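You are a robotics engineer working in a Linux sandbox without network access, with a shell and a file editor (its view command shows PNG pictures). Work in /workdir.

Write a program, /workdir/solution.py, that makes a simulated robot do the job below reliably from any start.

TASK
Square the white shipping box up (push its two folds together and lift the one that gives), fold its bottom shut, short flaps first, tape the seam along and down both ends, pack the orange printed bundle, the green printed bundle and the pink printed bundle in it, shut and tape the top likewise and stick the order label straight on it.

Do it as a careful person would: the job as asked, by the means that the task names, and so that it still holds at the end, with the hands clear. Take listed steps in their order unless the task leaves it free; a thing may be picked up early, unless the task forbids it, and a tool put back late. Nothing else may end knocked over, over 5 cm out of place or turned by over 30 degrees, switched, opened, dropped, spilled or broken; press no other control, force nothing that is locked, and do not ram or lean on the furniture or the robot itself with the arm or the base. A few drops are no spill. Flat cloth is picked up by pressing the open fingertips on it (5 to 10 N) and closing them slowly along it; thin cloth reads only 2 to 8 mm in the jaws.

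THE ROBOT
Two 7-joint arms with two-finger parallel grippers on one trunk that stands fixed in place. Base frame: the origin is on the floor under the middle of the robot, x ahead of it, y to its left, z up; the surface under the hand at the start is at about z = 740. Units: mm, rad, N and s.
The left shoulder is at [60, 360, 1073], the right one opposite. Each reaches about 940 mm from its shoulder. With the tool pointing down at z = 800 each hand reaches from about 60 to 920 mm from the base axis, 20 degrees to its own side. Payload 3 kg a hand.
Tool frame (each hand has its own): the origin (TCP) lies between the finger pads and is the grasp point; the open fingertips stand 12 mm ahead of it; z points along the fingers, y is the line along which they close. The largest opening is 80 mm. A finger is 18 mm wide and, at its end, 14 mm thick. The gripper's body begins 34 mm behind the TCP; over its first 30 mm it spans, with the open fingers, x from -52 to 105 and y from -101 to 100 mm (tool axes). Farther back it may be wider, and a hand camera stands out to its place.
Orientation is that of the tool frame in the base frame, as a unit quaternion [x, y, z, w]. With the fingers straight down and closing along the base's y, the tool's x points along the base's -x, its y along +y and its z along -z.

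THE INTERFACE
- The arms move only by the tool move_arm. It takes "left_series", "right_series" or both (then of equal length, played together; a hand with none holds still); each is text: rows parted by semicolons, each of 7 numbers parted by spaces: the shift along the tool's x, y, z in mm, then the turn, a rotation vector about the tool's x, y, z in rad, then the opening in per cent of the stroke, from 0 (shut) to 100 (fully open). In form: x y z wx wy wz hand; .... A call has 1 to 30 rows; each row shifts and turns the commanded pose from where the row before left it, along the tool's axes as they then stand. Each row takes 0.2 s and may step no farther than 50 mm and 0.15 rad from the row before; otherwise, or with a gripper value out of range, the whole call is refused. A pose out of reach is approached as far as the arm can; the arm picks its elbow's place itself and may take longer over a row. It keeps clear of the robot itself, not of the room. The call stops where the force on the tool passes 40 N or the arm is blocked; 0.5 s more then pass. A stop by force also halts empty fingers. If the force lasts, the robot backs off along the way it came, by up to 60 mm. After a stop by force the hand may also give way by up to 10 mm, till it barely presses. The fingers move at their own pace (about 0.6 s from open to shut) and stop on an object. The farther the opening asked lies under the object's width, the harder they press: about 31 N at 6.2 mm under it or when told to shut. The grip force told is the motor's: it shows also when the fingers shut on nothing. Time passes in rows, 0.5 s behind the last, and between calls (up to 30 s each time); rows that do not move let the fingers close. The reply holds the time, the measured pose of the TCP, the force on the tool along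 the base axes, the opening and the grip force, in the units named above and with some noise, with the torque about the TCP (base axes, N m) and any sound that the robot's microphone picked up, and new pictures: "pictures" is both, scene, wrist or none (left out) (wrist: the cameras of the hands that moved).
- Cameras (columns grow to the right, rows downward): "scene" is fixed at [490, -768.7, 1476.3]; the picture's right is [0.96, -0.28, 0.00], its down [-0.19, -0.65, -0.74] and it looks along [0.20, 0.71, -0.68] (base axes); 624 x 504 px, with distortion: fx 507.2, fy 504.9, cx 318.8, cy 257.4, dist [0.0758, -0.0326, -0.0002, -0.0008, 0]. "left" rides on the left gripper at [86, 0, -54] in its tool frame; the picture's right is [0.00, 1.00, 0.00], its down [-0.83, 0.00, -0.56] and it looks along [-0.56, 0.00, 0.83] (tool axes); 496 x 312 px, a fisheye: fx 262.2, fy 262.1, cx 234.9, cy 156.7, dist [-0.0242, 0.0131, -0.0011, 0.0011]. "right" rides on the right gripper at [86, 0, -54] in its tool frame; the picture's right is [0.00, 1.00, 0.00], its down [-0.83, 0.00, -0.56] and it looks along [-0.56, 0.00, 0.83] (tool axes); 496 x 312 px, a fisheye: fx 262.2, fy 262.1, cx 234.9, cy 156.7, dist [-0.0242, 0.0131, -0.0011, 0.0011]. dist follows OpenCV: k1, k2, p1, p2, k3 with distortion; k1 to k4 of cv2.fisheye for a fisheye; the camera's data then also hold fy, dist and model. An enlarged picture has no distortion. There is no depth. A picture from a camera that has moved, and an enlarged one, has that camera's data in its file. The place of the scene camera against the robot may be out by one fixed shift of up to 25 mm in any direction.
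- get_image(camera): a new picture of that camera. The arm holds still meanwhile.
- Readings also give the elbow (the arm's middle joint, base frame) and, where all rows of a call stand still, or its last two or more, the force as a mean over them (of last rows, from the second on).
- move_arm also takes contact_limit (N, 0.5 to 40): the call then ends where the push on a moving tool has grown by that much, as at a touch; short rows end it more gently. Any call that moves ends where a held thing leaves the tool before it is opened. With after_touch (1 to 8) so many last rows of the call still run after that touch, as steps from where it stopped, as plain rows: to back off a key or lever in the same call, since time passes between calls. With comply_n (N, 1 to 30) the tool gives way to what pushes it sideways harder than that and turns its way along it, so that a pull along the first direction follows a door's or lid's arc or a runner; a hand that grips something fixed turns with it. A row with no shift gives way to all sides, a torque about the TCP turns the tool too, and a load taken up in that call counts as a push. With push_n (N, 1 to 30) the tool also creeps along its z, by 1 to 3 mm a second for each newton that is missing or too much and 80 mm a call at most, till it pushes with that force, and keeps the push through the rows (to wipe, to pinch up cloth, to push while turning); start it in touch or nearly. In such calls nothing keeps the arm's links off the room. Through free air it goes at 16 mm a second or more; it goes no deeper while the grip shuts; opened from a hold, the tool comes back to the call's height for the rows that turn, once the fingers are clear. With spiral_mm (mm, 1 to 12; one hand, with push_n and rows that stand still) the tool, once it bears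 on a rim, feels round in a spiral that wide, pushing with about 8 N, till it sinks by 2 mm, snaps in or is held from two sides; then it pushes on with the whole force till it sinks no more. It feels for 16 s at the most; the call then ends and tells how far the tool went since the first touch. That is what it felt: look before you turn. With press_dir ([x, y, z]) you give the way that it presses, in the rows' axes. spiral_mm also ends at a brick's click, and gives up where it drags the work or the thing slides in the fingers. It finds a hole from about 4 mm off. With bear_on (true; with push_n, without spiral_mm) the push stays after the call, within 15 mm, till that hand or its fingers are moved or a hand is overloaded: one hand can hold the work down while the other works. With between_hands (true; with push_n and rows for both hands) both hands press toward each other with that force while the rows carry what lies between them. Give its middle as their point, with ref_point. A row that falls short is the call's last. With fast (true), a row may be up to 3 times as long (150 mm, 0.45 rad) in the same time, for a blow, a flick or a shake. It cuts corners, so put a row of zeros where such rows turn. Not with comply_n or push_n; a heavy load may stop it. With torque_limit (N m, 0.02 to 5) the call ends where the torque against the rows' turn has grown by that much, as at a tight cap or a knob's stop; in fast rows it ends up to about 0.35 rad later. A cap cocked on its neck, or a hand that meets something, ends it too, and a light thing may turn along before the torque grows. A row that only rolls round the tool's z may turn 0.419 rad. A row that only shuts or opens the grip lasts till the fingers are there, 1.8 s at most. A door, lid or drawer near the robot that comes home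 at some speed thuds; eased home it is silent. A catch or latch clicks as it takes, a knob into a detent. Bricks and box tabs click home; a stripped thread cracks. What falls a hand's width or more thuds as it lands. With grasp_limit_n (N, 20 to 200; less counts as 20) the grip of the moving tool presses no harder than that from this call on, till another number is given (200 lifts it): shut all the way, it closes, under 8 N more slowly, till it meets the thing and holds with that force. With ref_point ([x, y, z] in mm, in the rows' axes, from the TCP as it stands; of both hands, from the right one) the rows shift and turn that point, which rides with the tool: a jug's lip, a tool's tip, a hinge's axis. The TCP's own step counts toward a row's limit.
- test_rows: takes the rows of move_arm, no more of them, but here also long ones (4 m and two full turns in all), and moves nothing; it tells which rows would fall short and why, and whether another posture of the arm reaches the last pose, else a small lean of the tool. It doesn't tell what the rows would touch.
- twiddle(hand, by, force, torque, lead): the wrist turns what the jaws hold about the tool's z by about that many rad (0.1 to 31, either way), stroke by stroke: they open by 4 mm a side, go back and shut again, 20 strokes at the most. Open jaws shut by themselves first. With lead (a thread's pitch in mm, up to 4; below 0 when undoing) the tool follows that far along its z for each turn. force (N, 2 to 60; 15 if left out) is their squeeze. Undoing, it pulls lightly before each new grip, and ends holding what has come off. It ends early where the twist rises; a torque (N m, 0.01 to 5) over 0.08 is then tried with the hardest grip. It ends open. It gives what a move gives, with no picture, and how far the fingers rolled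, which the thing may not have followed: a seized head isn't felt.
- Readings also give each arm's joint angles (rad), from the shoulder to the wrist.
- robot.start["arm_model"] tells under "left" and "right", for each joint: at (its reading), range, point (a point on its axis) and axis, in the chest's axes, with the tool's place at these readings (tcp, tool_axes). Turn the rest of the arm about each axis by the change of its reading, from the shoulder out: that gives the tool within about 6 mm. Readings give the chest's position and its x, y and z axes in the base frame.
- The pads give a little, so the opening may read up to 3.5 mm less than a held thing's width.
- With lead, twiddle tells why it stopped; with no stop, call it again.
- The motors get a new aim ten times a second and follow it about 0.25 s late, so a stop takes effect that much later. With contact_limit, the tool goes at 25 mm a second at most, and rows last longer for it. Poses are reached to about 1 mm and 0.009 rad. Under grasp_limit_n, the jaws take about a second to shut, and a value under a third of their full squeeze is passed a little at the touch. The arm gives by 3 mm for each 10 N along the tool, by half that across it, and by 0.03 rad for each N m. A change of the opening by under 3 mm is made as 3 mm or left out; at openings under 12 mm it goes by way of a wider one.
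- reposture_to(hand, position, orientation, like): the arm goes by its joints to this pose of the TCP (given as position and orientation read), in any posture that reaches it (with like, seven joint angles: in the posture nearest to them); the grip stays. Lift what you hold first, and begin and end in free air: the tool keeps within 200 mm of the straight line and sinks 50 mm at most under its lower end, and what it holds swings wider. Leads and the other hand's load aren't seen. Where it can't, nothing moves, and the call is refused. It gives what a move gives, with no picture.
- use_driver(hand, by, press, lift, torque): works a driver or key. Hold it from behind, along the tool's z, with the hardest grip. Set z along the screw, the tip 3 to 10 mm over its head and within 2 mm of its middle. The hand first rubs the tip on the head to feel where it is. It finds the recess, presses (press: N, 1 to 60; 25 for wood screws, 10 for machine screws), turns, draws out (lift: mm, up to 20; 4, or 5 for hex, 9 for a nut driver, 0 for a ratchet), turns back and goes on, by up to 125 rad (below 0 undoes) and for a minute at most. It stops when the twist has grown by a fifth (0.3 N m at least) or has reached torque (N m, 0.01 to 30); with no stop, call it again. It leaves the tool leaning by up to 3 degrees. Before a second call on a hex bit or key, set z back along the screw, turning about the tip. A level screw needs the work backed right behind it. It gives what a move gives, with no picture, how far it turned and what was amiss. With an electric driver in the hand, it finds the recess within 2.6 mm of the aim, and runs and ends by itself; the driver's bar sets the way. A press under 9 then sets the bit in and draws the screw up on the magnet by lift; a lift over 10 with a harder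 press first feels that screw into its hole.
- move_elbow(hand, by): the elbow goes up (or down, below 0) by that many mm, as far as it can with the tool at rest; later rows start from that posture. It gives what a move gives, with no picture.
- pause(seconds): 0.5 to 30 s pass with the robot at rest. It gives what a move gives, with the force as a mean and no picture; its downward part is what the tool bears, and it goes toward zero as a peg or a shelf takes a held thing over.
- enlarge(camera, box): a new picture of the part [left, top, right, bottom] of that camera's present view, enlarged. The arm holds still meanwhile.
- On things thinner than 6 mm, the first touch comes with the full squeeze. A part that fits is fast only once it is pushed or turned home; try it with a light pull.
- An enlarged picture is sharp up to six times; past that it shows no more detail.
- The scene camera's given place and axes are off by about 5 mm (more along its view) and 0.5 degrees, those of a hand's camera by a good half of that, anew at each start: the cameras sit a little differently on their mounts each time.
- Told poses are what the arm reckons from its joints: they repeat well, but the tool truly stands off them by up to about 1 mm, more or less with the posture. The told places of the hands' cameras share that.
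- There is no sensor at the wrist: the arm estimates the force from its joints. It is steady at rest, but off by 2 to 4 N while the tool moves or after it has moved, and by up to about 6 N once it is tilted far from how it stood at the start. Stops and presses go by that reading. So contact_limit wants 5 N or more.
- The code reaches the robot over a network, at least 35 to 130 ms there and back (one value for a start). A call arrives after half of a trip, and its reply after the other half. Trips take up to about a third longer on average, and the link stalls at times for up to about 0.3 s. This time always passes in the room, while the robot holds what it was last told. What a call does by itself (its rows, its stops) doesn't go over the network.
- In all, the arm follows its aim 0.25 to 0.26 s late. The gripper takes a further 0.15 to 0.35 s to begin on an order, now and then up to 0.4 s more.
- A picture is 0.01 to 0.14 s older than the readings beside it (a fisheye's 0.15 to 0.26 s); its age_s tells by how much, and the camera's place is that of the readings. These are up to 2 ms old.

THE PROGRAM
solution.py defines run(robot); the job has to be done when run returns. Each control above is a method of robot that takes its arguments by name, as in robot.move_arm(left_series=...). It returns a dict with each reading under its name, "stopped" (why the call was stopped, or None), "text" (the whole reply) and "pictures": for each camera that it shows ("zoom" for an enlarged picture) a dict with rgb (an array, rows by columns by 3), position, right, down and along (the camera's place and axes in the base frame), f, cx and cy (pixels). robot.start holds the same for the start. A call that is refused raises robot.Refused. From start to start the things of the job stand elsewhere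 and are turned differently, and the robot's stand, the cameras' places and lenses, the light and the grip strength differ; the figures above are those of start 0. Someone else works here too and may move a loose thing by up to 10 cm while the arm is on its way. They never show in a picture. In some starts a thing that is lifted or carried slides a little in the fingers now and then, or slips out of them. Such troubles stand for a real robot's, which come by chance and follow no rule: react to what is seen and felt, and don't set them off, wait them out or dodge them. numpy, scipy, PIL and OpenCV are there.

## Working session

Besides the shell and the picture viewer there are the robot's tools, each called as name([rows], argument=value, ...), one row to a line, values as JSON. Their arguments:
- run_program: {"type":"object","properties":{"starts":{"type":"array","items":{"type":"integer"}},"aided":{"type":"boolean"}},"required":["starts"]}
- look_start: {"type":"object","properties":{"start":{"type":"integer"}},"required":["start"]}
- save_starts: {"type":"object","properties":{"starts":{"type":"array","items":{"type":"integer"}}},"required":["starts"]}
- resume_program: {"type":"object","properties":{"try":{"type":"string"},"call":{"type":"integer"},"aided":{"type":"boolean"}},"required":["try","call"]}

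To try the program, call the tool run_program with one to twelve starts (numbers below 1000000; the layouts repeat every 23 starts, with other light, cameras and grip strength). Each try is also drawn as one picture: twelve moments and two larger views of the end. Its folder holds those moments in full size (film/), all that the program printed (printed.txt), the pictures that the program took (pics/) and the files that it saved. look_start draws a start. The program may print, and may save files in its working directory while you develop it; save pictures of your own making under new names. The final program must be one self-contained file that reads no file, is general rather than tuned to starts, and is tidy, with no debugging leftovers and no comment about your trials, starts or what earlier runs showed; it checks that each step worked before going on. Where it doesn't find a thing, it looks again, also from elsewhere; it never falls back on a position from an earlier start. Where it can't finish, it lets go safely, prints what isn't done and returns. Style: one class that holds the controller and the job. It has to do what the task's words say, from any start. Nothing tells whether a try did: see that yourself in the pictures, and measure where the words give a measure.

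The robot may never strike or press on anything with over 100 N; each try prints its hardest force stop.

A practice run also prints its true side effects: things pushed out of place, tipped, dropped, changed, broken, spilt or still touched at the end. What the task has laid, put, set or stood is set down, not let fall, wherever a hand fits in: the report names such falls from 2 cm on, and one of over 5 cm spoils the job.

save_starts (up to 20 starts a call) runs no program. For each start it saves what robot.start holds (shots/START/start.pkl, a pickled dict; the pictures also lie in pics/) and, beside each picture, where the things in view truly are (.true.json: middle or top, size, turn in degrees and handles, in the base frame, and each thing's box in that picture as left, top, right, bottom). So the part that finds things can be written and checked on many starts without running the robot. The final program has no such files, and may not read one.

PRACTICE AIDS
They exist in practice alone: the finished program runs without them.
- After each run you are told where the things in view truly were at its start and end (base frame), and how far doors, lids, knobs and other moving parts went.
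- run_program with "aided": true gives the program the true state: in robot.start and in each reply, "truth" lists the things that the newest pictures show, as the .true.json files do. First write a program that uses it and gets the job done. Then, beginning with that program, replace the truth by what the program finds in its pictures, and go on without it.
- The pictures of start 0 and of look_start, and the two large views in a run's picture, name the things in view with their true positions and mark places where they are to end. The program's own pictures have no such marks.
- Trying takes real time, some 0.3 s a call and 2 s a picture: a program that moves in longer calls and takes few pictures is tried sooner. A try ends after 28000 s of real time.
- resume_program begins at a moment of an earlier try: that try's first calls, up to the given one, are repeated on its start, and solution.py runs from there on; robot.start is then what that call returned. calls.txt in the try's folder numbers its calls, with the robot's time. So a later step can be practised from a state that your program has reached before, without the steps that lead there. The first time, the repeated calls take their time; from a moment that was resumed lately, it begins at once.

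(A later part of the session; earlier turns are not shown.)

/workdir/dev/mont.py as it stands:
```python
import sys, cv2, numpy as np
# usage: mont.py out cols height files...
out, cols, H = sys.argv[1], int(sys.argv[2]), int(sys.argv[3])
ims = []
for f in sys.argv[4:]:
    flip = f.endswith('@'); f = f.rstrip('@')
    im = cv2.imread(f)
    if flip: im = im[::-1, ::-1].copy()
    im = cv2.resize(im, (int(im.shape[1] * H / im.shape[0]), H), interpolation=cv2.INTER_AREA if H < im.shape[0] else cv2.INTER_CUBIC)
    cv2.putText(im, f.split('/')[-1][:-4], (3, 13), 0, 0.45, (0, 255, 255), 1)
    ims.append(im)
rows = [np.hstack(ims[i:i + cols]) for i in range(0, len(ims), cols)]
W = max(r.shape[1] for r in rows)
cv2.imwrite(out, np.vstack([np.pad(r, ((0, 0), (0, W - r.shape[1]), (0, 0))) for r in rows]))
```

```bash
cd /workdir; for n in 033 034 035 036 038 039 040 041 042 043; do echo "=== $n"; awk '/^def job/{f=1} f' runs/${n}_start0/solution.py | grep -v '^$' ; done
```

```text
=== 033
def job(b, robot):
    b.grip['left'] = 60
    G = Gun([654.5, -90, 913.7], 20); u, n = G.u, G.n
    b.cmd['right'] = G.at(0, 10, 0)[:2]
    b.move(left=[(b.pos('left') - 30 * u + [0, 0, 30],), (b.pos('left') - 40 * u + 200 * n + [0, 0, 60],)])
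    snap(b, 'rel')
    def hold(w, a=60, t=35):
        R = rot(np.cross(Z, n), t) @ frame(-Z, x=n)
        return (G.c + a * u + 58 * n + w * Z - R @ [9, 0, 12], R, 40)
    p, R, _ = hold(30)
    b.move(left=[(p + 120 * n + 50 * Z, R, 40), hold(30)]); b.move(left=hold(-7), step=6); snap(b, 'hold')
    for a, l in ((-40, 10), (-80, 25), (-120, 40), (-138.5, 50)):
        b.move(right=G.at(a, 10, l), step=8, hold=1); G.show(b, 'top%d' % a)
    snap(b, 'edge')
    for seg in ((15, 30, 45), (60, 75, 90)):
        b.move(right=[G.at(-138.5 - (10 - 4 * t / 90) * np.sin(np.radians(t)), -3 + (13 - 7 * t / 90) * np.cos(np.radians(t)), 55) for t in seg], step=3, hold=1); G.show(b, 'corner')
    for w in (-20, -40, -58):
        b.move(right=G.at(-144.5, w, 55), step=5, hold=1); G.show(b, 'down%d' % w)
    snap(b, 'down'); zoom(b, 'scene', 'z1', G.c - 140 * G.u, 70)
    print(b.last['right_joint angles'])
=== 034
def job(b, robot):
    b.grip['left'] = 40
    G = Gun([654.5, -90, 913.7], 20); u, n = G.u, G.n
    b.cmd['right'] = G.at(-138.5, 10, 50)[:2]
    b.move(right=[G.at(-138.5 - 12 * np.sin(np.radians(t)), -4.7 + 12 * np.cos(np.radians(t)) + 3 * (t < 20), 55) for t in (15, 30, 45, 60, 75, 90)] + [G.at(-151, -12, 55)], step=3, hold=1); G.show(b, 'corner')
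    zoom(b, 'scene', 'z1', G.c - 140 * G.u, 50)
    for a in (-149.5, -148, -146.5):
        b.move(right=G.at(a, -12, 55), step=5, hold=2); G.show(b, 'in')
    for w in (-25, -40, -58):
        b.move(right=G.at(-146.5, w, 55), step=5, hold=1); G.show(b, 'down%d' % w)
    snap(b, 'down'); zoom(b, 'scene', 'z2', G.c - 140 * G.u, 50)
    for l in (45, 40, 35, 30, 25, 20):
        bl = -11 * np.sin(np.radians(l)) + 26 * np.cos(np.radians(l))
        b.move(right=G.at(-138.5 + 3 - max(12, bl), -60, l), step=5, turn=0.03, hold=1); G.show(b, 'lean%d' % l)
    zoom(b, 'scene', 'z3', G.c - 140 * G.u, 50)
    b.move(right=G.at(-200, -60, 20), step=5); G.show(b, 'off')
    zoom(b, 'scene', 'z4', G.c - 140 * G.u, 70)
=== 035
def job(b, robot):
    b.grip['left'] = 40
    G = Gun([654.5, -90, 913.7], 20); u, n = G.u, G.n
    b.move(left=[(b.pos('left') + 60 * Z + 30 * n,), ([650, 250, 1080],)], right=[G.at(-200, 40, 10), G.at(-50, 50, 0)])
    R1 = rot(Z, -110) @ DOWN
    b.move(right=[([700, -280, 1160], b.ori('right')), ([700, -300, 1130], R1)], turn=0.1); b.pic('right'); gun_truth(b)
    b.move(right=[([684, -346, 1050], DOWN), ([684, -346, 820],)], turn=0.1); b.pic('right'); gun_truth(b)
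    b.move(right=([684, -346, 768],), step=5, hold=2); b.show('down'); b.move(right=(None, None, 70), hold=3); b.move(right=([684, -346, 950],)); snap(b, 'put'); gun_truth(b)
    T = G.c + 138 * u - 40 * Z
    for al, d in (([-0.25, 0.75, -0.6], 260),):
        p, R = b.look('right', T, d, al, right=[-1, -0.3, 0]); print(p); res = arms(b)['right'].report([(p, R)])
        b.move(right=[([700, -350, 1050], R), (p, R)], soft=True); b.show('look'); b.pic('right', 'r1'); zoom(b, 'right', 'r2', T, 45)
    T = G.c - 138 * u - 40 * Z
    p, R = b.look('left', T, 260, [0.7, -0.45, -0.55], right=[-0.5, -1, 0]); print(p)
    b.move(left=[([450, 200, 1080], R), (p, R)], soft=True); b.show('look'); b.pic('left', 'l1'); zoom(b, 'left', 'l2', T, 60)
=== 036
def job(b, robot):
    G = Gun([656, -86, 913.7], 19); u, n = G.u, G.n
    b.move(right=([684, -346, 1000], DOWN, 70)); snap(b, 'put'); gun_truth(b)
    H = np.array([t for t in b.rep['truth'] if t['name'] == 'red tape gun'][0]['handles'][0])
    zoom(b, 'scene', 'g1', H + [70, 0, 0], 70)
    T = G.c + 138 * u - 40 * Z
    for al, d in (([-0.25, 0.75, -0.6], 260),):
        p, R = b.look('right', T, d, al, right=[-1, -0.3, 0]); print(p); res = arms(b)['right'].report([(p, R)])
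        b.move(right=[([700, -350, 1050], R), (p, R)], soft=True); b.show('look'); b.pic('right', 'r1'); zoom(b, 'right', 'r2', T, 45)
    T = G.c - 138 * u - 40 * Z
    p, R = b.look('left', T, 260, [0.7, -0.45, -0.55], right=[-0.5, -1, 0]); print(p)
    b.move(left=[([450, 200, 1080], R), (p, R)], soft=True); b.show('look'); b.pic('left', 'l1'); zoom(b, 'left', 'l2', T, 60)
    R = rot(Z, 2) @ DOWN
    b.move(right=[([700, -350, 1050],), (H + [35, 1, 200], R, 70)])
    for dz in (0, -6, -10):
        P = H + [35, 1, dz]
        b.move(right=[(H + [35, 1, 50], R, 70), (P,)], step=20); b.move(right=(None, None, 0), hold=4)
        b.show('grip%d' % dz); t0 = np.array(b.last['right_ft_torque'])
        o = []
        for a in (1, 2, 3, 5, 8):
            b.move(right=(P, R @ rot([0, 1, 0], a)), hold=2); o.append(round(b.last['right_ft_torque'][1] - t0[1], 2))
        print(o, b.force('right'), b.last['right_gripper_force']); b.move(right=(None, None, 70), hold=3)
    b.move(right=(H + [35, 1, 150], R, 70)); snap(b, 'end'); gun_truth(b)
=== 038
def job(b, robot):
    b.grip['left'] = 60
    G = Gun([654.5, -90, 913.7], 20)
    for lam, a in ((0, 142), (0, 136), (-15, 146), (-15, 141), (-28, 146), (-28, 142)):
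        b.move(right=[G.at(160, -58, lam)], step=10, turn=0.05, hold=2, soft=True); G.show(b, 'off')
        b.move(right=G.at(a, -58, lam), step=4, hold=2, soft=True); G.show(b, 'in %d %d' % (lam, a)); print('    w', b.last['right_width'])
        rep = b.move(right=G.at(a, -25, lam), step=4, hold=1, soft=True); G.show(b, 'up')
        if 'rip' in str(rep.get('heard')): break
        b.move(right=[G.at(160, -25, lam)], step=10, soft=True)
    snap(b, 'end'); gun_truth(b)
=== 039
def job(b, robot):
    c, g = (654.5, -84), 19; u, n = axes(g)
    def P(sg, z, half, s): return squeeze([*c, z], sg * n, half, n, -180 * (1 - s), -15 + 45 * s)
    def both(seq, **k): b.move(left=[P(1, *q) for q in seq], right=[P(-1, *q) for q in seq], **k)
    b.move(left=([550, 300, 1150],), right=([600, -346, 1150], DOWN))
    b.repost('left', *P(1, 1130, 230, 0)[:2], [0.09, 0.6, -0.06, 1.4, 1.25, 1.7, -2.04]); b.repost('right', *P(-1, 1130, 230, 0)[:2], [0.14, 0, -0.3, 2.3, 1.45, 1.3, -2.26]); snap(b, 'in')
    both([(970, 150, 0), (845, 110, 0)], step=30); snap(b, 'near')
    both([(845, 83.4 - 6, 0)], step=4, hold=2); snap(b, 'sq')
    both([(925, 77.4, 0)], step=10); both([(925, 77.4, s) for s in np.linspace(0, .5, 17)], hold=1); snap(b, 'half')
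    both([(925, 77.4, s) for s in np.linspace(.5, 1, 17)], hold=1); snap(b, 'over')
    both([(815, 77.4, 1)], step=10, hold=1); both([(808, 77.4, 1)], step=3, hold=2); snap(b, 'down')
    both([(808, 100, 1)], step=4); both([(950, 200, 1)]); snap(b, 'free')
=== 040
def job(b, robot):
    u, n = axes(19); c = np.array([652, -82.7, 832.5])
    def tip(sg, v, w, t):
        R = rot(np.cross(Z, sg * n), t) @ frame(-Z, x=sg * n)
        return (c + sg * (81.7 + v) * n + w * Z - 12 * R[:, 2], R, 0)
    def both(seq, **k): b.move(left=[tip(1, *q) for q in seq], right=[tip(-1, *q) for q in seq], **k)
    b.move(left=(b.pos('left') + [0, 50, 180],), right=(b.pos('right') + [0, -20, 180],))
    for h, sg in (('left', 1), ('right', -1)):
        enter(b, h, [tip(sg, 100, 280, 15), tip(sg, -20, 120, 15), tip(sg, -20, 60, 15), tip(sg, 30, -30, 0)])
    both([(-22, 120, 15), (-22, 58, 15)]); snap(b, 'near')
    both([(-5, 58, 12), (15, 52, 8), (30, 38, 4), (38, 18, 0), (38, 0, 0), (36, -5, 0)], step=6, hold=1); snap(b, 'a')
    both([(38, 70, 0)], step=10); snap(b, 'rest')
    both([(36, 0, 0), (32, -18, 0)], step=6, hold=1); snap(b, 'b')
    both([(36, 0, 0), (38, 70, 0)], step=10); snap(b, 'rest')
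    both([(36, 0, 0), (32, -18, 0), (27, -32, 0)], step=6, hold=1); snap(b, 'c')
    both([(36, 0, 0), (38, 70, 0)], step=10); snap(b, 'rest')
    b.take(robot.pause(seconds=30)); snap(b, 'rest30')
=== 041
def job(b, robot):
    u, n = axes(19); c = np.array([649.5, -82.7, 748])
    b.move(left=[([680, 200, 1000],)], right=[([600, -330, 1050],)])
    D = 65; GR = 9
    for (x, y, yaw), off, roll in (((728, 265, 1), 40, 8), ((734, 340, -1), -40, -8), ((692, 502, -33), 0, 0)):
        e = np.array([np.cos(np.radians(yaw)), np.sin(np.radians(yaw)), 0]); R = frame(-Z, x=e)
        P = np.array([x, y, 768 - GR + 12]) - D * e
        b.move(left=[(P + 120 * Z, R, 70), (P + 25 * Z,)]); b.move(left=(P,), step=8); b.move(left=(None, None, 0), hold=4); b.show('grip')
        b.move(left=(P + 30 * Z,), step=8); b.move(left=(P + 220 * Z,), step=25)
        def at(zt, pitch):
            Q = rot(u, roll) @ rot(n, pitch) @ frame(-Z, x=u)
            ctr = np.array([D, 0, 12 - GR + 14.])
            tipc = Q @ (np.array([0, 0, 12.]) - ctr)
            return (c + (-tipc @ u * 0 + tipc @ u) * u + off * n + (zt - 748) * Z - Q @ [0, 0, 12], Q, 0)
        b.move(left=[at(980, 7), at(830, 7)], step=25); snap(b, 'over')
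        b.move(left=[at(775, 7)], step=4, contact_limit=5); snap(b, 'low'); print('    tips', (b.pos('left') + 12 * b.ori('left')[:, 2])[2], [(t['name'][:5], t['centre'], t['tilt']) for t in b.rep['truth'] if 'bundle' in t['name']])
        b.move(left=(None, None, 60), hold=3); b.move(left=(b.pos('left') + 190 * Z,), step=25); snap(b, 'out')
        b.pic('left', 'l%d' % off)
        print('    ', [(t['name'][:5], round((t['centre'] - c) @ u), round((t['centre'] - c) @ n), t['centre'][2], t['yaw'], t['tilt']) for t in b.rep['truth'] if 'bundle' in t['name']])
=== 042
def job(b, robot):
    u, n = axes(19); c = np.array([647, -81.5, 830.])
    def f(sg, v, w, t=0):
        R = rot(np.cross(Z, sg * u), t if sg > 0 else 5) @ frame(-Z, x=-sg * n)
        inner = np.sign(R[:, 1] @ (-sg * u))
        return (c + sg * (135 - v) * u + w * Z - R @ [0, 40 * inner, 12], R, 100)
    def both(f, seq, **k): b.move(left=[f(-1, *q) for q in seq], right=[f(1, *q) for q in seq], **k)
    both(f, [(-26, 130, -10), (-26, 50, -10)]); snap(b, 'near')
    both(f, [(8, 45, -5), (20, 25, 0), (22, 0), (21, -21)], step=6, hold=1); snap(b, 'fold')
    b.take(robot.pause(seconds=30)); b.take(robot.pause(seconds=30))
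    both(f, [(22, 0), (20, 60, -5), (20, 130, -10)], step=10); snap(b, 'short')
    c[2] = 832.5
    def g(sg, psi, t, gap=0, r=66):
        R = rot(np.cross(Z, sg * n), t) @ frame(-Z, x=sg * n); a = np.radians(psi)
        e = np.cos(a) * Z - np.sin(a) * sg * n; m = np.sin(a) * Z + np.cos(a) * sg * n
        if psi < -t: T = 80 * e + (80 - r) * R[:, 2] + (1.7 + gap) * R[:, 0]
        else: T = r * e + (1.7 + gap) * m
        return (c + sg * 81.7 * n + T + 9 * R[:, 0] * (1 if psi < 45 else (1 if psi < 90 - t else 1)) - 12 * R[:, 2], R, 0)
    def go(s, **k): b.move(left=[g(1, *q) for q in s], right=[g(-1, *q) for q in s], **k)
    b.move(left=(g(1, -79, 25, 20)[0] + 130 * Z,) + g(1, -79, 25)[1:], right=(g(-1, -79, 25, 20)[0] + 130 * Z,) + g(-1, -79, 25)[1:])
    go([(-79, 25, 15)], step=20); go([(-79, 25, -1)], step=4, hold=1); snap(b, 'touch')
    for seg in ([-75, -70, -65], [-60, -55, -50, -45], [-40, -35, -30, -25, -20], [-15, -10, -5, 0]):
        go([(a, 25 if a < -20 else 15 - a / 2, -1.5) for a in seg], step=6, hold=1); snap(b, 'p%d' % seg[-1])
    for seg in ([5, 10, 15, 20], [25, 30, 35, 40, 45], [50, 55, 60, 65, 70], [75, 80, 85, 90, 93]):
        go([(a, 15 + a / 9, -1.5 - a / 45, 64 - max(0, a - 45) * 0.33) for a in seg], step=6, hold=1); snap(b, 'p%d' % seg[-1])
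    b.take(robot.pause(seconds=30))
    go([(a, 22, 0, 48) for a in (80, 70, 60, 50, 30)] + [(10, 15, 0, 130)], step=10); snap(b, 'lrel')
=== 043
def job(b, robot):
    b.pic('scene'); T = {t['name'].replace('white shipping box', '').strip(): t for t in b.rep['truth']}
    print([(k, t['centre']) for k, t in T.items() if 'bundle' in k])
    yaw = 180 - T['']['yaw']; u, n = axes(yaw); c = np.array([*T['']['centre'][:2], 832.5]) + 81.7 * n; print(c, yaw)
    def g(sg, psi, t, gap=0, r=66):
        R = rot(np.cross(Z, sg * n), t) @ frame(-Z, x=sg * n); a = np.radians(psi)
        e = np.cos(a) * Z - np.sin(a) * sg * n; m = np.sin(a) * Z + np.cos(a) * sg * n
        if psi < -t: T = 80 * e + (80 - r) * R[:, 2] + (1.7 + gap) * R[:, 0]
        else: T = r * e + (1.7 + gap) * m
        return (c + sg * 81.7 * n + T + 9 * R[:, 0] - 12 * R[:, 2], R, 0)
    def L(s, **k): b.move(left=[g(1, *q) for q in s], **k)
    def Rr(s, **k): b.move(right=[g(-1, *q) for q in s], **k)
    RA = frame(-Z, x=-n); A = lambda z: (np.array([*c[:2], z + 12]) - 25 * n, RA, 0)
    b.move(left=(g(1, -79, 25, 20)[0] + 130 * Z,) + g(1, -79, 25)[1:], right=A(940))
    b.move(right=A(830)); b.move(right=A(772), step=5, hold=2); snap(b, 'clamp')
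    L([(-79, 25, 15)], step=20); L([(-79, 25, -1)], step=4)
    L([(a, 25, -1) for a in range(-70, 1, 10)], step=6, hold=1); snap(b, 'p0')
    L([(a, 25 + a / 2, -1, 62) for a in range(10, 41, 10)], step=6, hold=1); snap(b, 'p40')
    b.move(right=[A(900), (A(960)[0] - 100 * n,)], step=15); snap(b, 'unclamp')
    L([(a, 45 - (a - 40) * 0.3, -2, 62 - (a - 40) * 0.4) for a in range(50, 91, 10)] + [(90, 30, -9, 42)], step=6, hold=1); snap(b, 'p90')
    b.move(right=(g(-1, -79, 25, 20)[0] + 100 * Z,) + g(-1, -79, 25)[1:]); Rr([(-79, 25, 15)], step=20); Rr([(-79, 25, -1)], step=4)
    Rr([(a, 25, -1) for a in range(-70, 1, 10)], step=6, hold=1); snap(b, 'q0')
    Rr([(a, 25, -1, 62) for a in range(10, 41, 10)], step=6, hold=1); snap(b, 'q40')
    Rr([(a, 25, -2, 62 - (a - 40) * 0.3) for a in range(50, 91, 10)] + [(90, 25, -6, 47)], step=6, hold=1); snap(b, 'q90')
    b.take(robot.pause(seconds=30))
    s = [(a, 25, 0, 48) for a in (80, 70, 60, 50, 30)] + [(10, 25, 0, 130)]
    b.move(left=[g(1, *q) for q in s], right=[g(-1, *q) for q in s], step=10); snap(b, 'lrel')
```

View /workdir/start0/pics/000_scene.png

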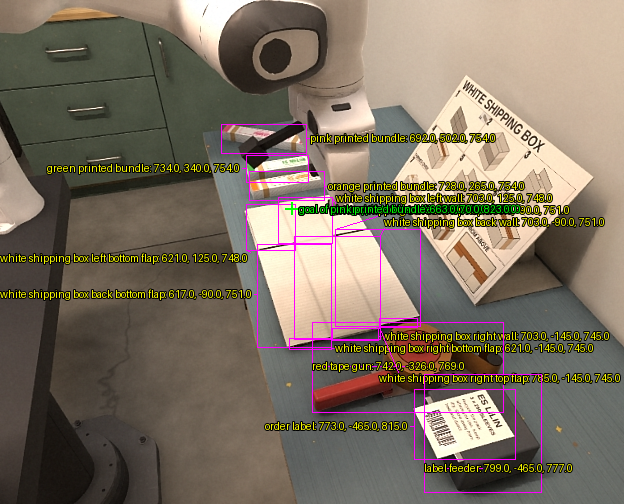

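```bash
cd /workdir; for n in 013 016 018; do echo "=== $n"; tail -n 42 runs/${n}_start0/solution.py | awk '/^def (run|job|hand|pad|side|sq)/{f=1} f' ; echo ---; cat runs/${n}_start0/printed.txt | cut -c1-220 | head -50; done
```

```text
=== 013
def run(robot):
    b = Bot(robot)
    Q = rot([0, 0, 1], 5.3); up = Q[:, 2]
    B = np.array([673.5, 74, 743.]) - 135 * Q[:, 1]
    def hands(al, be, pre, ll=0, lr=0, shift=0, yaw=5.3, lift=0):
        Q = rot([0, 0, 1], yaw); u = Q[:, 1]; n = Q[:, 0]
        RL = Q @ frame([0, 0, -1], x=[0, 1, 0]); RR = Q @ rot([0, 1, 0], -10) @ frame([0, 0, -1], x=[0, -1, 0])
        a, c = np.radians(al), np.radians(be); w = 3.4 * np.sin((a + c) / 2) * 1.2
        O = B + [shift, 0, lift]
        A = O + 270 * (np.cos(a) * u + np.sin(a) * up); C = O + 160 * (-np.cos(c) * u + np.sin(c) * up) - 12 * n
        d = unit(A - C)
        L, R = rot(n, -ll) @ RL, rot(n, lr) @ RR
        return (A + (w - pre) * d + L @ [9, 0, -11], L, 0), (C - (w - pre) * d + R @ [9, 0, -7 - 3 * min(1, be / 10)], R, 0)
    def go(seq, step=8):
        hs = [hands(*q) for q in seq]
        b.move(left=[h[0] for h in hs], right=[h[1] for h in hs], step=step, hold=1)
    l, r = hands(0, 2, -8)
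    b.move(left=[(b.pos('left') + 40 * up,), (l[0] + 50 * up, l[1], 0), l], right=[(None,), (r[0] + 80 * up, r[1], 0), r])
    go([(0, 2, 10)], 3)
    go([(0, 6, 10), (0, 12, 9), (0, 20, 6), (4, 22, 6)], 4)
    go([(4, 22, 6, 0, 0, -80, 0)], 5); snap(b, 'carried')
    go([(a, c, p, l, 0, -80, 0) for a, c, p, l in [(10, 30, 3, 0), (15, 35, 3, 0), (25, 45, 3, 10), (35, 55, 3, 15), (42, 65, 3, 20)]]); snap(b, 'open')
    go([(a, c, p, l, 0, -80, 0) for a, c, p, l in [(35, 55, 2, 15), (25, 45, 2, 10), (15, 40, 2, 0), (1, 38, 2, 0), (1, 32, -6, 0)]]); snap(b, 'down')
    b.move(left=(b.cmd['left'][0] + [0, 5, 150],), right=(b.cmd['right'][0] + [0, -15, 100],), step=20)
    b.move(left=([500, 350, 1000],), right=([450, -250, 950],)); snap(b, 'free')
    for nm in ('', 'right wall', 'right bottom flap'): print(part(b, nm))
---
carried t=23 L[606 218 773] f[ 1.2 12.8 -1.3] w0 e5 R[ 593 -218 814] f[ 0.6 -13.2 1.6] w0 e6
      BOX[605, 74, 751] y-90 t4 Bw=152 bbf=0 fbf=0 ftf=0 lbf=0 ltf=0 lw=28 rbf=-0 rtf=-0 rw=28
open t=29 L[605 152 931] f[-0.4 2.8 -1.6] w0 e1 R[ 592 -137 898] f[ 0.3 -2.6 -0.6] w0 e1
      BOX[604, 39, 832] y-90 t42 Bw=71 bbf=0 btf=0 ftf=0 lbf=0 ltf=0 lw=109 rbf=-0 rtf=-0 rw=109
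down t=35 L[606 225 757] f[-1.4 -0.9 0.3] w0 e1 R[ 592 -211 839] f[ 0.6 -0.5 -0.5] w0 e1
      BOX[605, 73, 742] y-90 t0 Bw=142 bbf=0 btf=0 fbf=0 ftf=0 lbf=0 ltf=0 lw=38 rtf=-0
free t=39 L[ 500 349 1000] f[ 1.3 -0.7 -1.1] w0 e1 R[ 450 -250 950] f[ 0.4 0.9 -1. ] w0 e0
      BOX[605, 73, 742] y-90 t0 Bw=142 bbf=0 btf=0 lbf=0 ltf=0 lw=38 rbf=-0 rtf=-0 rw=38
{'name': 'white shipping box', 'centre': [605.0, 73.0, 742.0], 'size': [270.0, 91.0, 4.0], 'yaw': -90.0, 'tilt': 0, 'foot_top_z': [740.0, 743.0]}
{'name': 'white shipping box right wall', 'centre': [604.0, -127.0, 792.0], 'moves': 'turns', 'axis': [-1.0, 0.0, 0.0], 'pivot': [604.0, -62.0, 743.0], 'now': 38.2, 'shut_open': [90.0, 0.0]}
{'name': 'white shipping box right bottom flap', 'centre': [522.0, -126.0, 792.0], 'handles': [[489.0, -106.0, 776.0]], 'moves': 'turns', 'axis': [0.0, 0.79, -0.62], 'pivot': [562.0, -126.0, 792.0], 'now': -0.0, 'shut_op
=== 016
def run(robot):
    b = Bot(robot)
    B = np.array([494, -62, 743.])
    def pin(th, back=0, g=None, dz=0):
        t = np.radians(th); e = np.array([0, -np.cos(t), np.sin(t)]); o = np.array([0, -np.sin(t), -np.cos(t)])
        return (B + 80 * e + 1.7 * o + [-back, -100 * max(0, -np.cos(t)), dz], frame([1, 0, 0], x=e), g)
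    def sweep(a, c, **k):
        b.move(right=[pin(t, **k) for t in np.linspace(a, c, int(abs(c - a) / 4) + 2)], hold=2)
    def probe(th):
        b.move(right=pin(th, 0, 80), hold=4); snap(b, 'let'); print(b.last['right_joint angles'])
    sweep(90, 130); snap(b, 'o130'); print(b.last['right_ft_torque'])
    sweep(130, 70); probe(70); b.move(right=pin(70, 0, 0), hold=4)
    sweep(70, 130); b.take(robot.pause(seconds=30)); sweep(130, 70); probe(70); b.move(right=pin(70, 0, 0), hold=4)
    sweep(70, 160); snap(b, 'o160'); print(b.last['right_ft_torque'])
    sweep(160, 85); probe(85)
    b.move(right=pin(85, 60, 80), step=10); snap(b, 'free')
    b.take(robot.pause(seconds=30)); snap(b, 'later')
---
o130 t=57 L[421 380 950] f[-1.5 0.9 0.5] w0 e0 R[494 -76 805] f[-2.1 -0.9 -3.3] w3 e0
      BOX[603, 10, 742] y-89 t0 Bw=50 bbf=0 btf=0 fbf=0 ftf=0 lbf=0 lw=130 rbf=1 rtf=-0 rw=130
[0.08, -0.69, 0.11]
let t=64 L[421 380 950] f[-1.6 0.6 0.5] w0 e0 R[494 -91 817] f[-1.5 -1.1 -5.7] w64 e1
      BOX[604, 74, 742] y-90 t0 Bw=117 bbf=0 btf=0 fbf=0 ftf=0 lbf=0 lw=63 rbf=-0 rtf=-0 rw=63
[1.117, 0.63, -0.222, 2.47, -2.204, 1.433, 0.38]
let t=108 L[421 380 950] f[-1.8 0.5 0.3] w0 e0 R[494 -91 818] f[-1.3 -1.1 -5.6] w64 e1
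      BOX[606, 73, 742] y-88 t0 Bw=110 bbf=0 btf=0 fbf=1 ftf=0 lbf=0 lw=70 rbf=1 rtf=-0 rw=70
[1.115, 0.632, -0.22, 2.468, -2.203, 1.442, 0.382]
o160 t=116 stopped in row 23 (right hand): the force on the tool passed i L[421 380 950] f[-1.8 0.6 0.2] w0 e0 R[493 -78 795] f[-2.3 -3.6 -2.8] w6 e0
      BOX[611, 8, 747] y-88 t4 Bw=45 bbf=0 btf=0 fbf=2 ftf=0 lbf=0 lw=135 rbf=0 rtf=-0 rw=135
[0.49, -0.85, 0.15]
let t=120 L[421 380 950] f[-2.4 0.7 0.3] w0 e0 R[494 -70 822] f[-2.9 -1.3 -5.1] w64 e1
      BOX[611, 14, 742] y-88 t0 Bw=70 bbf=0 btf=0 fbf=1 ftf=0 lbf=0 lw=110 rbf=2 rtf=0 rw=110
[1.131, 0.625, -0.213, 2.436, -2.182, 1.414, 0.066]
free t=122 L[421 380 950] f[-2.4 0.7 0.2] w0 e0 R[434 -70 822] f[-1. -2.5 -5.3] w64 e1
      BOX[607, 14, 742] y-90 t0 Bw=88 bbf=0 btf=0 fbf=1 ftf=0 lbf=0 lw=92 rbf=2 rtf=0 rw=92
later t=153 L[421 380 950] f[-2.4 0.7 0.3] w0 e0 R[434 -70 822] f[-1.2 -2.4 -5.4] w64 e1
      BOX[607, 14, 742] y-90 t0 Bw=90 bbf=0 btf=0 fbf=1 ftf=0 lbf=0 lw=90 rbf=2 rtf=0 rw=90
=== 018
def sq(sg, c, half, yaw, roll, t, g=75):
    Q = rot([0, 0, 1], yaw) @ rot([0, 1, 0], roll)
    n = np.array([0, -sg, 0.]); d = np.array([0, 0, -1.]); t = np.radians(t)
    R = Q @ frame(np.cos(t) * n + np.sin(t) * d, x=-d)
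    return (np.array(c, float) + Q @ [0, sg * half, 0] + R @ [9 * min(1, t * 10), 0, -12], R, g)
def run(robot):
    b = Bot(robot)
    c = np.array([607, 15, 854.]); T = 25
    b.move(right=[([420, -70, 900],), ([450, -300, 1100],)], left=[(None,), ([450, 380, 1100],)]); snap(b, 'clear')
    def way(s):
        a = np.radians(90 * s)
        return [607 + 73 * s, 15, 742 + 129 * np.sin(a) + 112 * np.cos(a) + 12 * min(1, 8 * s, 8 * (1 - s))]
    for h, sg in (('left', 1), ('right', -1)):
        path = [sq(sg, c + [0, 0, 250], 260, 0, -90, T)] + [sq(sg, way(s), 137, 0, -90 + 90 * s, T) for s in np.linspace(0, 1, 7)]
        enter(b, h, path)
    snap(b, 'in')
    def both(seq, **k): b.move(left=[sq(1, *q) for q in seq], right=[sq(-1, *q) for q in seq], **k)
    both([(c, 170, 0, -90, T), (c, 145, 0, -90, T)], step=20); snap(b, 'near')
    both([(c, 134, 0, -90, T)], step=3, hold=2); snap(b, 'sq')
    both([(way(s), 134, 0, -90 + 90 * s, T) for s in np.linspace(0, .5, 9)], hold=2); snap(b, 'half')
    both([(way(s), 134, 0, -90 + 90 * s, T) for s in np.linspace(.5, 1, 9)], hold=2); snap(b, 'up')
    both([(way(1), 150, 0, 0, T)], step=3, hold=2); snap(b, 'let')
    both([(np.add(way(1), [0, 0, 130]), 220, 0, 0, T)]); snap(b, 'free')
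    b.take(robot.pause(seconds=20)); snap(b, 'later')
---
clear t=156 L[ 450 380 1100] f[ 0.3 0.5 -0.5] w0 e1 R[ 448 -300 1099] f[-1.9 -0.4 -6.1] w64 e2
      BOX[607, 14, 742] y-90 t0 Bw=90 bbf=0 btf=0 lbf=0 ltf=0 lw=90 rbf=2 rtf=0 rw=90
   enter left [-0.63 -0.02  0.42  2.4   1.74  1.42 -0.82] 
   enter right [ 0.25 -0.03 -0.39  2.41  1.78  1.36 -0.83] 
in t=166 L[ 594 282 1104] f[-3.2 3.6 -4.1] w0 e1 R[ 594 -252 1104] f[-2. -0.2 -4.9] w64 e0
      BOX[607, 14, 742] y-90 t0 Bw=90 bbf=0 btf=0 lbf=0 ltf=0 lw=90 rbf=2 rtf=0 rw=90
near t=170 L[594 169 853] f[-2.6 5.9 -6.8] w60 e2 R[ 595 -139 854] f[-3.3 -3.2 -3.9] w60 e2
      BOX[607, 15, 742] y-90 t0 Bw=90 bbf=0 btf=0 fbf=1 lbf=0 ltf=0 lw=90 rbf=2 rtf=0 rw=90
sq t=172 L[595 168 853] f[-3.9 26.4 -2.6] w60 e12 R[ 596 -139 853] f[ -4. -23.1 -1.1] w60 e13
      BOX[608, 15, 742] y-90 t0 Bw=90 bbf=0 btf=0 fbf=1 lbf=0 ltf=0 lw=90 rbf=2 rtf=0 rw=90
half t=175 L[636 168 933] f[-2.5 23.4 -5.6] w60 e12 R[ 637 -139 933] f[ -2.5 -21.1 -4. ] w60 e13
      BOX[566, 14, 845] y-90 t45 Bw=90 bbf=0 btf=0 fbf=1 lbf=0 ltf=0 lw=90 rbf=2 rtf=0 rw=90
up t=177 L[682 168 884] f[-2.1 20.1 -4.7] w60 e12 R[ 684 -139 884] f[ -2. -19.4 -2.4] w60 e13
      BOX[571, 15, 871] y-90 t90 Bw=90 bbf=0 btf=0 fbf=1 lbf=0 ltf=0 lw=90 rbf=2 rtf=0 rw=90
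let t=180 L[680 172 884] f[-2.1 0.5 -4.7] w60 e0 R[ 682 -143 884] f[-2.4 -0.1 -1.9] w60 e2
      BOX[569, 15, 866] y-90 t90 Bw=90 bbf=0 btf=0 fbf=1 lbf=0 ltf=0 lw=90 rbf=1 rtf=0 rw=90
free t=181 L[ 679 242 1013] f[-2. 2.1 -4.8] w60 e1 R[ 680 -213 1014] f[-1.6 -0.1 -2.4] w60 e1
      BOX[569, 15, 866] y-90 t90 Bw=90 bbf=0 fbf=1 lbf=0 ltf=0 lw=90 rbf=1 rtf=0 rw=90
later t=202 L[ 680 242 1014] f[-2.5 2.3 -4.5] w60 e0 R[ 680 -213 1014] f[-1.7 -0.3 -2. ] w60 e1
      BOX[569, 15, 866] y-90 t90 Bw=90 bbf=0 fbf=1 lbf=0 ltf=0 lw=90 rbf=1 rtf=0 rw=90
```

```bash
cd /workdir; python3 -c "
import json
for t in json.load(open('shots/0/pics/000_scene.true.json')): print(t)
" 2>&1 | cut -c1-330; ls shots/0 shots/0/pics
```

```text
time_s
things
shots/0:
pics
start.pkl

shots/0/pics:
000_left.json
000_left.png
000_left.true.json
000_right.json
000_right.png
000_right.true.json
000_scene.json
000_scene.png
000_scene.true.json
```

```bash
cd /workdir; python3 -c "
import json
for t in json.load(open('shots/0/pics/000_scene.true.json'))['things']: print(t)
" 2>&1 | cut -c1-360; for n in 014 015; do echo "=== $n"; awk '/^def run/{f=1} f' runs/${n}_start0/solution.py; cat runs/${n}_start0/printed.txt | cut -c1-200; done
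```

```text
{'name': 'white shipping box', 'centre': [703.0, 70.0, 742.0], 'size': [270.0, 91.0, 4.0], 'yaw': -90.0, 'tilt': 0, 'foot_top_z': [740.0, 743.0]}
{'name': 'orange printed bundle', 'centre': [728.0, 265.0, 754.0], 'size': [245.0, 42.0, 28.0], 'yaw': 1.0, 'tilt': 0, 'foot_top_z': [740.0, 768.0], 'box': [249, 171, 324, 200]}
{'name': 'white shipping box inside', 'top': [663.0, 70.0, 823.0], 'size': [258.0, 148.0], 'yaw': -90.0}
{'name': 'green printed bundle', 'centre': [734.0, 340.0, 754.0], 'size': [245.0, 42.0, 28.0], 'yaw': -1.0, 'tilt': 0, 'foot_top_z': [740.0, 768.0], 'box': [246, 155, 308, 182]}
{'name': 'pink printed bundle', 'centre': [692.0, 502.0, 754.0], 'size': [245.0, 42.0, 28.0], 'yaw': 147.0, 'tilt': 0, 'foot_top_z': [740.0, 768.0], 'box': [221, 124, 306, 153]}
{'name': 'order label', 'centre': [773.0, -465.0, 815.0], 'size': [76.0, 114.0, 0.0], 'yaw': -90.0, 'tilt': 0, 'foot_top_z': [814.0, 816.0], 'box': [414, 389, 515, 459]}
{'name': 'white shipping box right bottom flap', 'centre': [621.0, -145.0, 745.0], 'handles': [[588.0, -119.0, 744.0]], 'moves': 'turns', 'axis': [0.0, 1.0, -0.03], 'pivot': [661.0, -145.0, 745.0], 'now': -0.0, 'shut_open': [90.0, 0.0], 'box': [289, 338, 331, 349]}
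{'name': 'white shipping box right wall', 'centre': [703.0, -145.0, 745.0], 'moves': 'turns', 'axis': [-1.0, 0.0, 0.0], 'pivot': [703.0, -65.0, 743.0], 'now': 2.0, 'shut_open': [90.0, 0.0], 'box': [332, 328, 378, 340]}
{'name': 'red tape gun', 'centre': [742.0, -326.0, 769.0], 'size': [307.0, 125.0, 58.0], 'yaw': 2.0, 'tilt': 0, 'foot_top_z': [740.0, 798.0], 'handles': [[649.0, -347.0, 769.0]], 'box': [312, 322, 503, 412]}
{'name': 'white shipping box back bottom flap', 'centre': [617.0, -90.0, 751.0], 'handles': [[584.0, -134.0, 751.0]], 'moves': 'turns', 'axis': [0.0, -1.0, 0.0], 'pivot': [657.0, -90.0, 751.0], 'now': 0.0, 'shut_open': [90.0, 0.0], 'box': [257, 244, 331, 347]}
{'name': 'white shipping box back wall', 'centre': [703.0, -90.0, 751.0], 'moves': 'turns', 'axis': [-1.0, 0.0, 0.0], 'pivot': [703.0, -225.0, 749.0], 'now': 178.0, 'shut_open': [90.0, 0.0], 'box': [294, 236, 380, 339]}
{'name': 'white shipping box right top flap', 'centre': [785.0, -145.0, 745.0], 'handles': [[818.0, -145.0, 745.0]], 'moves': 'turns', 'axis': [0.0, -1.0, 0.03], 'pivot': [745.0, -145.0, 745.0], 'now': -0.0, 'shut_open': [90.0, 0.0], 'box': [379, 318, 417, 327]}
{'name': 'white shipping box back top flap', 'centre': [789.0, -90.0, 751.0], 'handles': [[822.0, -90.0, 751.0]], 'moves': 'turns', 'axis': [0.0, 1.0, 0.0], 'pivot': [749.0, -90.0, 751.0], 'now': 0.0, 'shut_open': [90.0, 0.0], 'box': [335, 229, 420, 326]}
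{'name': 'white shipping box left bottom flap', 'centre': [621.0, 125.0, 748.0], 'handles': [[588.0, 99.0, 749.0]], 'moves': 'turns', 'axis': [0.0, -1.0, 0.03], 'pivot': [661.0, 125.0, 748.0], 'now': 0.0, 'shut_open': [90.0, 0.0], 'box': [246, 204, 295, 250]}
{'name': 'label feeder', 'centre': [799.0, -465.0, 777.0], 'size': [120.0, 118.0, 75.0], 'yaw': -90.0, 'tilt': 0, 'foot_top_z': [740.0, 815.0], 'box': [424, 374, 541, 492]}
{'name': 'white shipping box left wall', 'centre': [703.0, 125.0, 748.0], 'moves': 'turns', 'axis': [-1.0, 0.0, 0.0], 'pivot': [703.0, 45.0, 749.0], 'now': 2.0, 'shut_open': [90.0, 0.0], 'box': [278, 197, 332, 243]}
=== 014
def run(robot):
    b = Bot(robot)
    B = np.array([494, -62, 743.])
    def pin(th, back=0, g=None, dz=0):
        t = np.radians(th); e = np.array([0, -np.cos(t), np.sin(t)]); o = np.array([0, -np.sin(t), -np.cos(t)])
        return (B + 80 * e + 1.7 * o + [-back, 0, dz], frame([1, 0, 0], x=e), g)
    def sweep(a, c, **k):
        b.move(right=[pin(t, **k) for t in np.linspace(a, c, int(abs(c - a) / 4) + 2)], hold=2)
    p, R, _ = pin(38, 50)
    b.move(right=[([430, -200, 900], rot([0, 1, 0], -40) @ rot([0, 0, 1], 90) @ DOWN), (p, R, 35)]); b.show(); print(b.last['right_joint angles'])
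    b.move(right=pin(38), step=8, contact_limit=8); b.show()
    b.move(right=pin(38, 0, 0), hold=4); snap(b, 'pinched'); print(b.last['right_ft_torque'])
    sweep(38, 90); snap(b, 'sq'); print(b.last['right_ft_torque'])
    b.move(left=[([430, 300, 900], rot([0, 1, 0], -40) @ rot([0, 0, 1], 90) @ DOWN, 0), ([480, 270, 815], frame([1, -0.5, 0], x=[0, 0, 1]))]); b.show(); print(b.last['left_joint angles'])
    snap(b, 'ready'); print(b.last['right_ft_torque'])
    b.take(robot.pause(seconds=30)); b.show(); print(b.last['right_ft_torque'])
    sweep(90, 45); snap(b, 'back'); print(b.last['right_ft_torque'])
    b.move(right=pin(45, 0, 50), hold=4); snap(b, 'let')
    b.move(right=pin(45, 50, 50), step=10); snap(b, 'let')
t=42 L[ 500 349 1000] f[ 0.4 0.1 -0.2] w0 e0 R[ 431 -191 886] f[-0.1 -0.5 -3.1] w28 e116
[-1.103, -0.744, 1.806, 2.991, -0.087, -0.572, -0.581]
t=43 L[ 500 349 1000] f[ 0.2 -0.3 0. ] w0 e1 R[ 438 -193 879] f[ 0.2 -1.1 -3. ] w28 e124
pinched t=45 L[ 500 349 1000] f[ 0.2 -0.4 -0.1] w0 e1 R[ 438 -193 879] f[ 0.2 -1.2 -2.9] w0 e124
      BOX[605, 73, 742] y-90 t0 Bw=142 bbf=0 btf=0 fbf=0 lbf=0 ltf=0 lw=38 rbf=-0 rtf=-0 rw=38
[0.18, -0.49, 0.11]
sq t=49 L[ 500 349 1000] f[ 0.2 -0.2 -0.4] w0 e1 R[ 482 -158 922] f[ 0.4 -1.2 -2.4] w0 e137
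      BOX[605, 73, 742] y-90 t0 Bw=142 bbf=0 btf=0 fbf=0 lbf=0 ltf=0 lw=38 rbf=-0 rtf=-0 rw=38
[0.21, -0.51, -0.03]
t=58 L[459 286 855] f[-1.4 2.4 -2.7] w0 e48 R[ 482 -158 922] f[-0.9 -0.5 -3.2] w0 e137
[1.122, -1.724, -2.217, 2.733, -2.871, 0.468, -2.96]
ready t=58 L[459 286 855] f[-1.4 2.4 -2.7] w0 e48 R[ 482 -158 922] f[-0.9 -0.5 -3.2] w0 e137
      BOX[605, 73, 742] y-90 t0 Bw=142 bbf=0 btf=0 fbf=0 lbf=0 ltf=0 lw=38 rbf=-0 rtf=-0 rw=38
[0.05, -0.73, 0.06]
t=88 L[459 286 855] f[-1.5 2.5 -2.8] w0 e48 R[ 482 -158 922] f[-1. -0.5 -3.2] w0 e137
[0.03, -0.73, 0.08]
back t=92 L[459 286 855] f[-1.7 2.4 -2.7] w0 e48 R[ 445 -191 886] f[-0.7 -0.8 -2. ] w0 e123
      BOX[605, 73, 742] y-90 t0 Bw=142 bbf=0 btf=0 fbf=0 lbf=0 ltf=0 lw=38 rbf=-0 rtf=-0 rw=38
[0.34, -0.37, 0.02]
let t=94 L[459 286 855] f[-1.7 2.4 -2.8] w0 e48 R[ 445 -191 886] f[-0.8 -0.8 -1.9] w40 e123
      BOX[605, 73, 742] y-90 t0 Bw=142 bbf=0 btf=0 fbf=0 lbf=0 ltf=0 lw=38 rbf=-0 rtf=-0 rw=38
let t=96 L[459 286 855] f[-1.5 2.2 -2.8] w0 e48 R[ 409 -188 920] f[ 0. -1. -3.4] w40 e144
      BOX[605, 73, 742] y-90 t0 Bw=142 bbf=0 btf=0 fbf=0 lbf=0 ltf=0 lw=38 rbf=-0 rtf=-0 rw=38
=== 015
def run(robot):
    b = Bot(robot)
    B = np.array([494, -62, 743.])
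    def pin(th, back=0, g=None, dz=0):
        t = np.radians(th); e = np.array([0, -np.cos(t), np.sin(t)]); o = np.array([0, -np.sin(t), -np.cos(t)])
        return (B + 80 * e + 1.7 * o + [-back, 0, dz], frame([1, 0, 0], x=e), g)
    def sweep(a, c, **k):
        b.move(right=[pin(t, **k) for t in np.linspace(a, c, int(abs(c - a) / 4) + 2)], hold=2)
    def flap(ph, off=0):
        t = np.radians(ph); d = np.array([-np.cos(t), -np.sin(t), 0]); m = np.array([-np.sin(t), np.cos(t), 0])
        a = np.radians(-45 + 0.6 * ph); R = frame([np.cos(a), np.sin(a), 0], x=[0, 0, 1])
        reach = 12 * abs(R[:, 2] @ m) + 13 * abs(R[:, 1] @ m)
        return (np.array([562.5, 208, 797]) + 55 * d + (3.4 + reach + off) * m, R, 0)
    def fold(a, c, off=0):
        b.move(left=[flap(t, off) for t in np.linspace(a, c, int(abs(c - a) / 6) + 2)], hold=2)
    b.move(right=([400, -220, 950],), left=([420, 380, 950],))
    p0 = pin(38, 80)
    enter(b, 'right', [(p0[0] + [0, -60, 100], p0[1])] + [pin(t) for t in range(38, 131, 8)], like=[0.67, 0.68, 0.11, 2.51, -2.38, 1.66, 0.89])
    b.move(right=[pin(38, 80, 35), pin(38, 30)]); b.show()
    b.move(right=pin(38), step=8, contact_limit=8); b.show()
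    b.move(right=pin(38, 0, 0), hold=4); snap(b, 'pinched'); print(b.last['right_ft_torque'])
    sweep(38, 90); snap(b, 'sq'); print(b.last['right_ft_torque'])
    p0 = flap(0, 60)
    enter(b, 'left', [(p0[0] + [-50, 0, 100], p0[1]), p0] + [flap(t) for t in range(0, 131, 10)])
    b.move(left=[p0, flap(0, 5)]); snap(b, 'ready'); print(b.last['right_ft_torque'])
    fold(0, 45); snap(b, 'f45')
    fold(45, 90); snap(b, 'f90'); print(b.last['right_ft_torque'])
    fold(90, 0); snap(b, 'f0')
    fold(0, 90); b.take(robot.pause(seconds=30)); b.show()
    fold(90, 0); snap(b, 'f0 after30')
    fold(0, 90); snap(b, 'f90')
    b.move(right=pin(90, 0, 50), hold=4); snap(b, 'let')
    b.move(right=pin(90, 60, 50), step=10); snap(b, 'let')
    fold(90, 75); snap(b, 'f75')
   enter right [ 1.06  0.22 -0.17  2.93 -2.25  1.54  0.94] 
t=46 L[421 380 950] f[-1.9 1.2 0.6] w0 e1 R[ 464 -126 790] f[-2.8 -0.8 -4.5] w28 e1
t=47 L[421 380 950] f[-1.7 1.2 0.6] w0 e1 R[ 494 -127 790] f[-3.2 -0.9 -5.7] w28 e1
pinched t=49 L[421 380 950] f[-1.7 1.2 0.5] w0 e1 R[ 494 -126 791] f[-3.2 -0.4 -5.3] w3 e1
      Bw=142 bbf=0 btf=0 fbf=0 ftf=0 lbf=0 ltf=0 lw=38 rbf=-0 rtf=-0 rw=38
[0.1, -0.81, -0.01]
sq t=53 L[421 380 950] f[-1.6 1.1 0.4] w0 e1 R[494 -63 823] f[-2.1 -2.8 -5.4] w3 e0
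      BOX[604, 74, 742] y-90 t0 Bw=90 bbf=0 btf=0 fbf=0 ftf=0 lbf=0 lw=90 rbf=-0 rtf=-0 rw=90
[0.04, -0.87, -0.05]
   enter left [-1.46 -1.53  2.27  2.92 -2.56  2.07  1.37] 
ready t=60 L[508 234 798] f[-2. 4.1 -4.3] w0 e1 R[494 -63 822] f[-1.5 -1.9 -4.2] w3 e1
      BOX[604, 74, 742] y-90 t0 Bw=90 bbf=0 fbf=0 ftf=0 lbf=0 ltf=0 lw=90 rbf=0 rtf=-0 rw=90
[0.17, -1.08, 0.14]
f45 t=63 L[509 186 797] f[-3.7 9.8 -4.4] w0 e2 R[494 -66 822] f[-1.7 -5.9 -3.4] w3 e2
      BOX[603, 71, 742] y-89 t0 Bw=90 bbf=0 fbf=0 ftf=0 lbf=43 ltf=0 lw=90 rbf=2 rtf=-0 rw=90
f90 t=66 L[544 154 797] f[-3.7 8.3 -1.7] w0 e1 R[494 -66 822] f[-1.7 -5.8 -3.7] w3 e2
      Bw=90 bbf=0 btf=0 fbf=0 ftf=0 lbf=66 ltf=0 lw=90 rbf=-5 rtf=-0 rw=90
[0.12, -0.98, -0.3]
f0 t=71 L[508 229 797] f[-2.8 2.3 -5.3] w0 e0 R[494 -64 822] f[-2. -2.8 -3.6] w3 e1
      Bw=90 bbf=0 btf=0 fbf=0 ftf=0 lbf=33 ltf=0 lw=90 rbf=-5 rtf=-0 rw=90
t=106 L[545 153 798] f[-2.7 4.7 -2.4] w0 e1 R[494 -64 822] f[-1.3 -2.2 -4. ] w3 e1
f0 after30 t=110 L[507 229 798] f[-3.2 2.2 -5.2] w0 e1 R[494 -63 822] f[-1.6 -0.6 -5.5] w3 e1
      Bw=90 bbf=0 btf=0 fbf=1 ftf=0 lbf=-15 ltf=0 lw=90 rbf=-6 rtf=-0 rw=90
f90 t=114 L[545 152 798] f[-3.2 4.4 -2.8] w0 e1 R[494 -64 822] f[-1.5 -1.7 -5.8] w3 e1
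      Bw=90 bbf=0 btf=0 fbf=1 ftf=0 lbf=-2 ltf=0 lw=90 rbf=-6 rtf=-0 rw=90
let t=116 L[545 153 798] f[-3.2 4.5 -2.8] w0 e1 R[494 -64 822] f[-1.6 -2. -6.8] w40 e1
      Bw=118 bbf=0 btf=0 fbf=1 ftf=0 lbf=-2 ltf=0 lw=62 rbf=1 rtf=-0 rw=62
let t=119 L[545 153 798] f[-2.6 4.5 -3.1] w0 e1 R[434 -63 823] f[-2.3 -2.5 -5.6] w40 e1
      BOX[615, 95, 742] y-107 t0 Bw=133 bbf=0 fbf=1 ftf=0 lbf=-1 ltf=0 lw=47 rbf=1 rtf=-0 rw=47
f75 t=121 L[531 160 798] f[-1.6 2.8 -3.2] w0 e1 R[434 -63 822] f[-2.2 -2.7 -5.5] w40 e1
      Bw=133 bbf=0 btf=0 fbf=1 ftf=0 lbf=-1 ltf=0 lw=47 rbf=1 rtf=-0 rw=47
```

```bash
cd /workdir; python3 dev/mont.py /tmp/m.png 4 380 $(for i in 1 2 3 4 5 6 7 8 9 10 11 12; do echo shots/$i/pics/000_scene.png; done)
```

```text
(no output)
```

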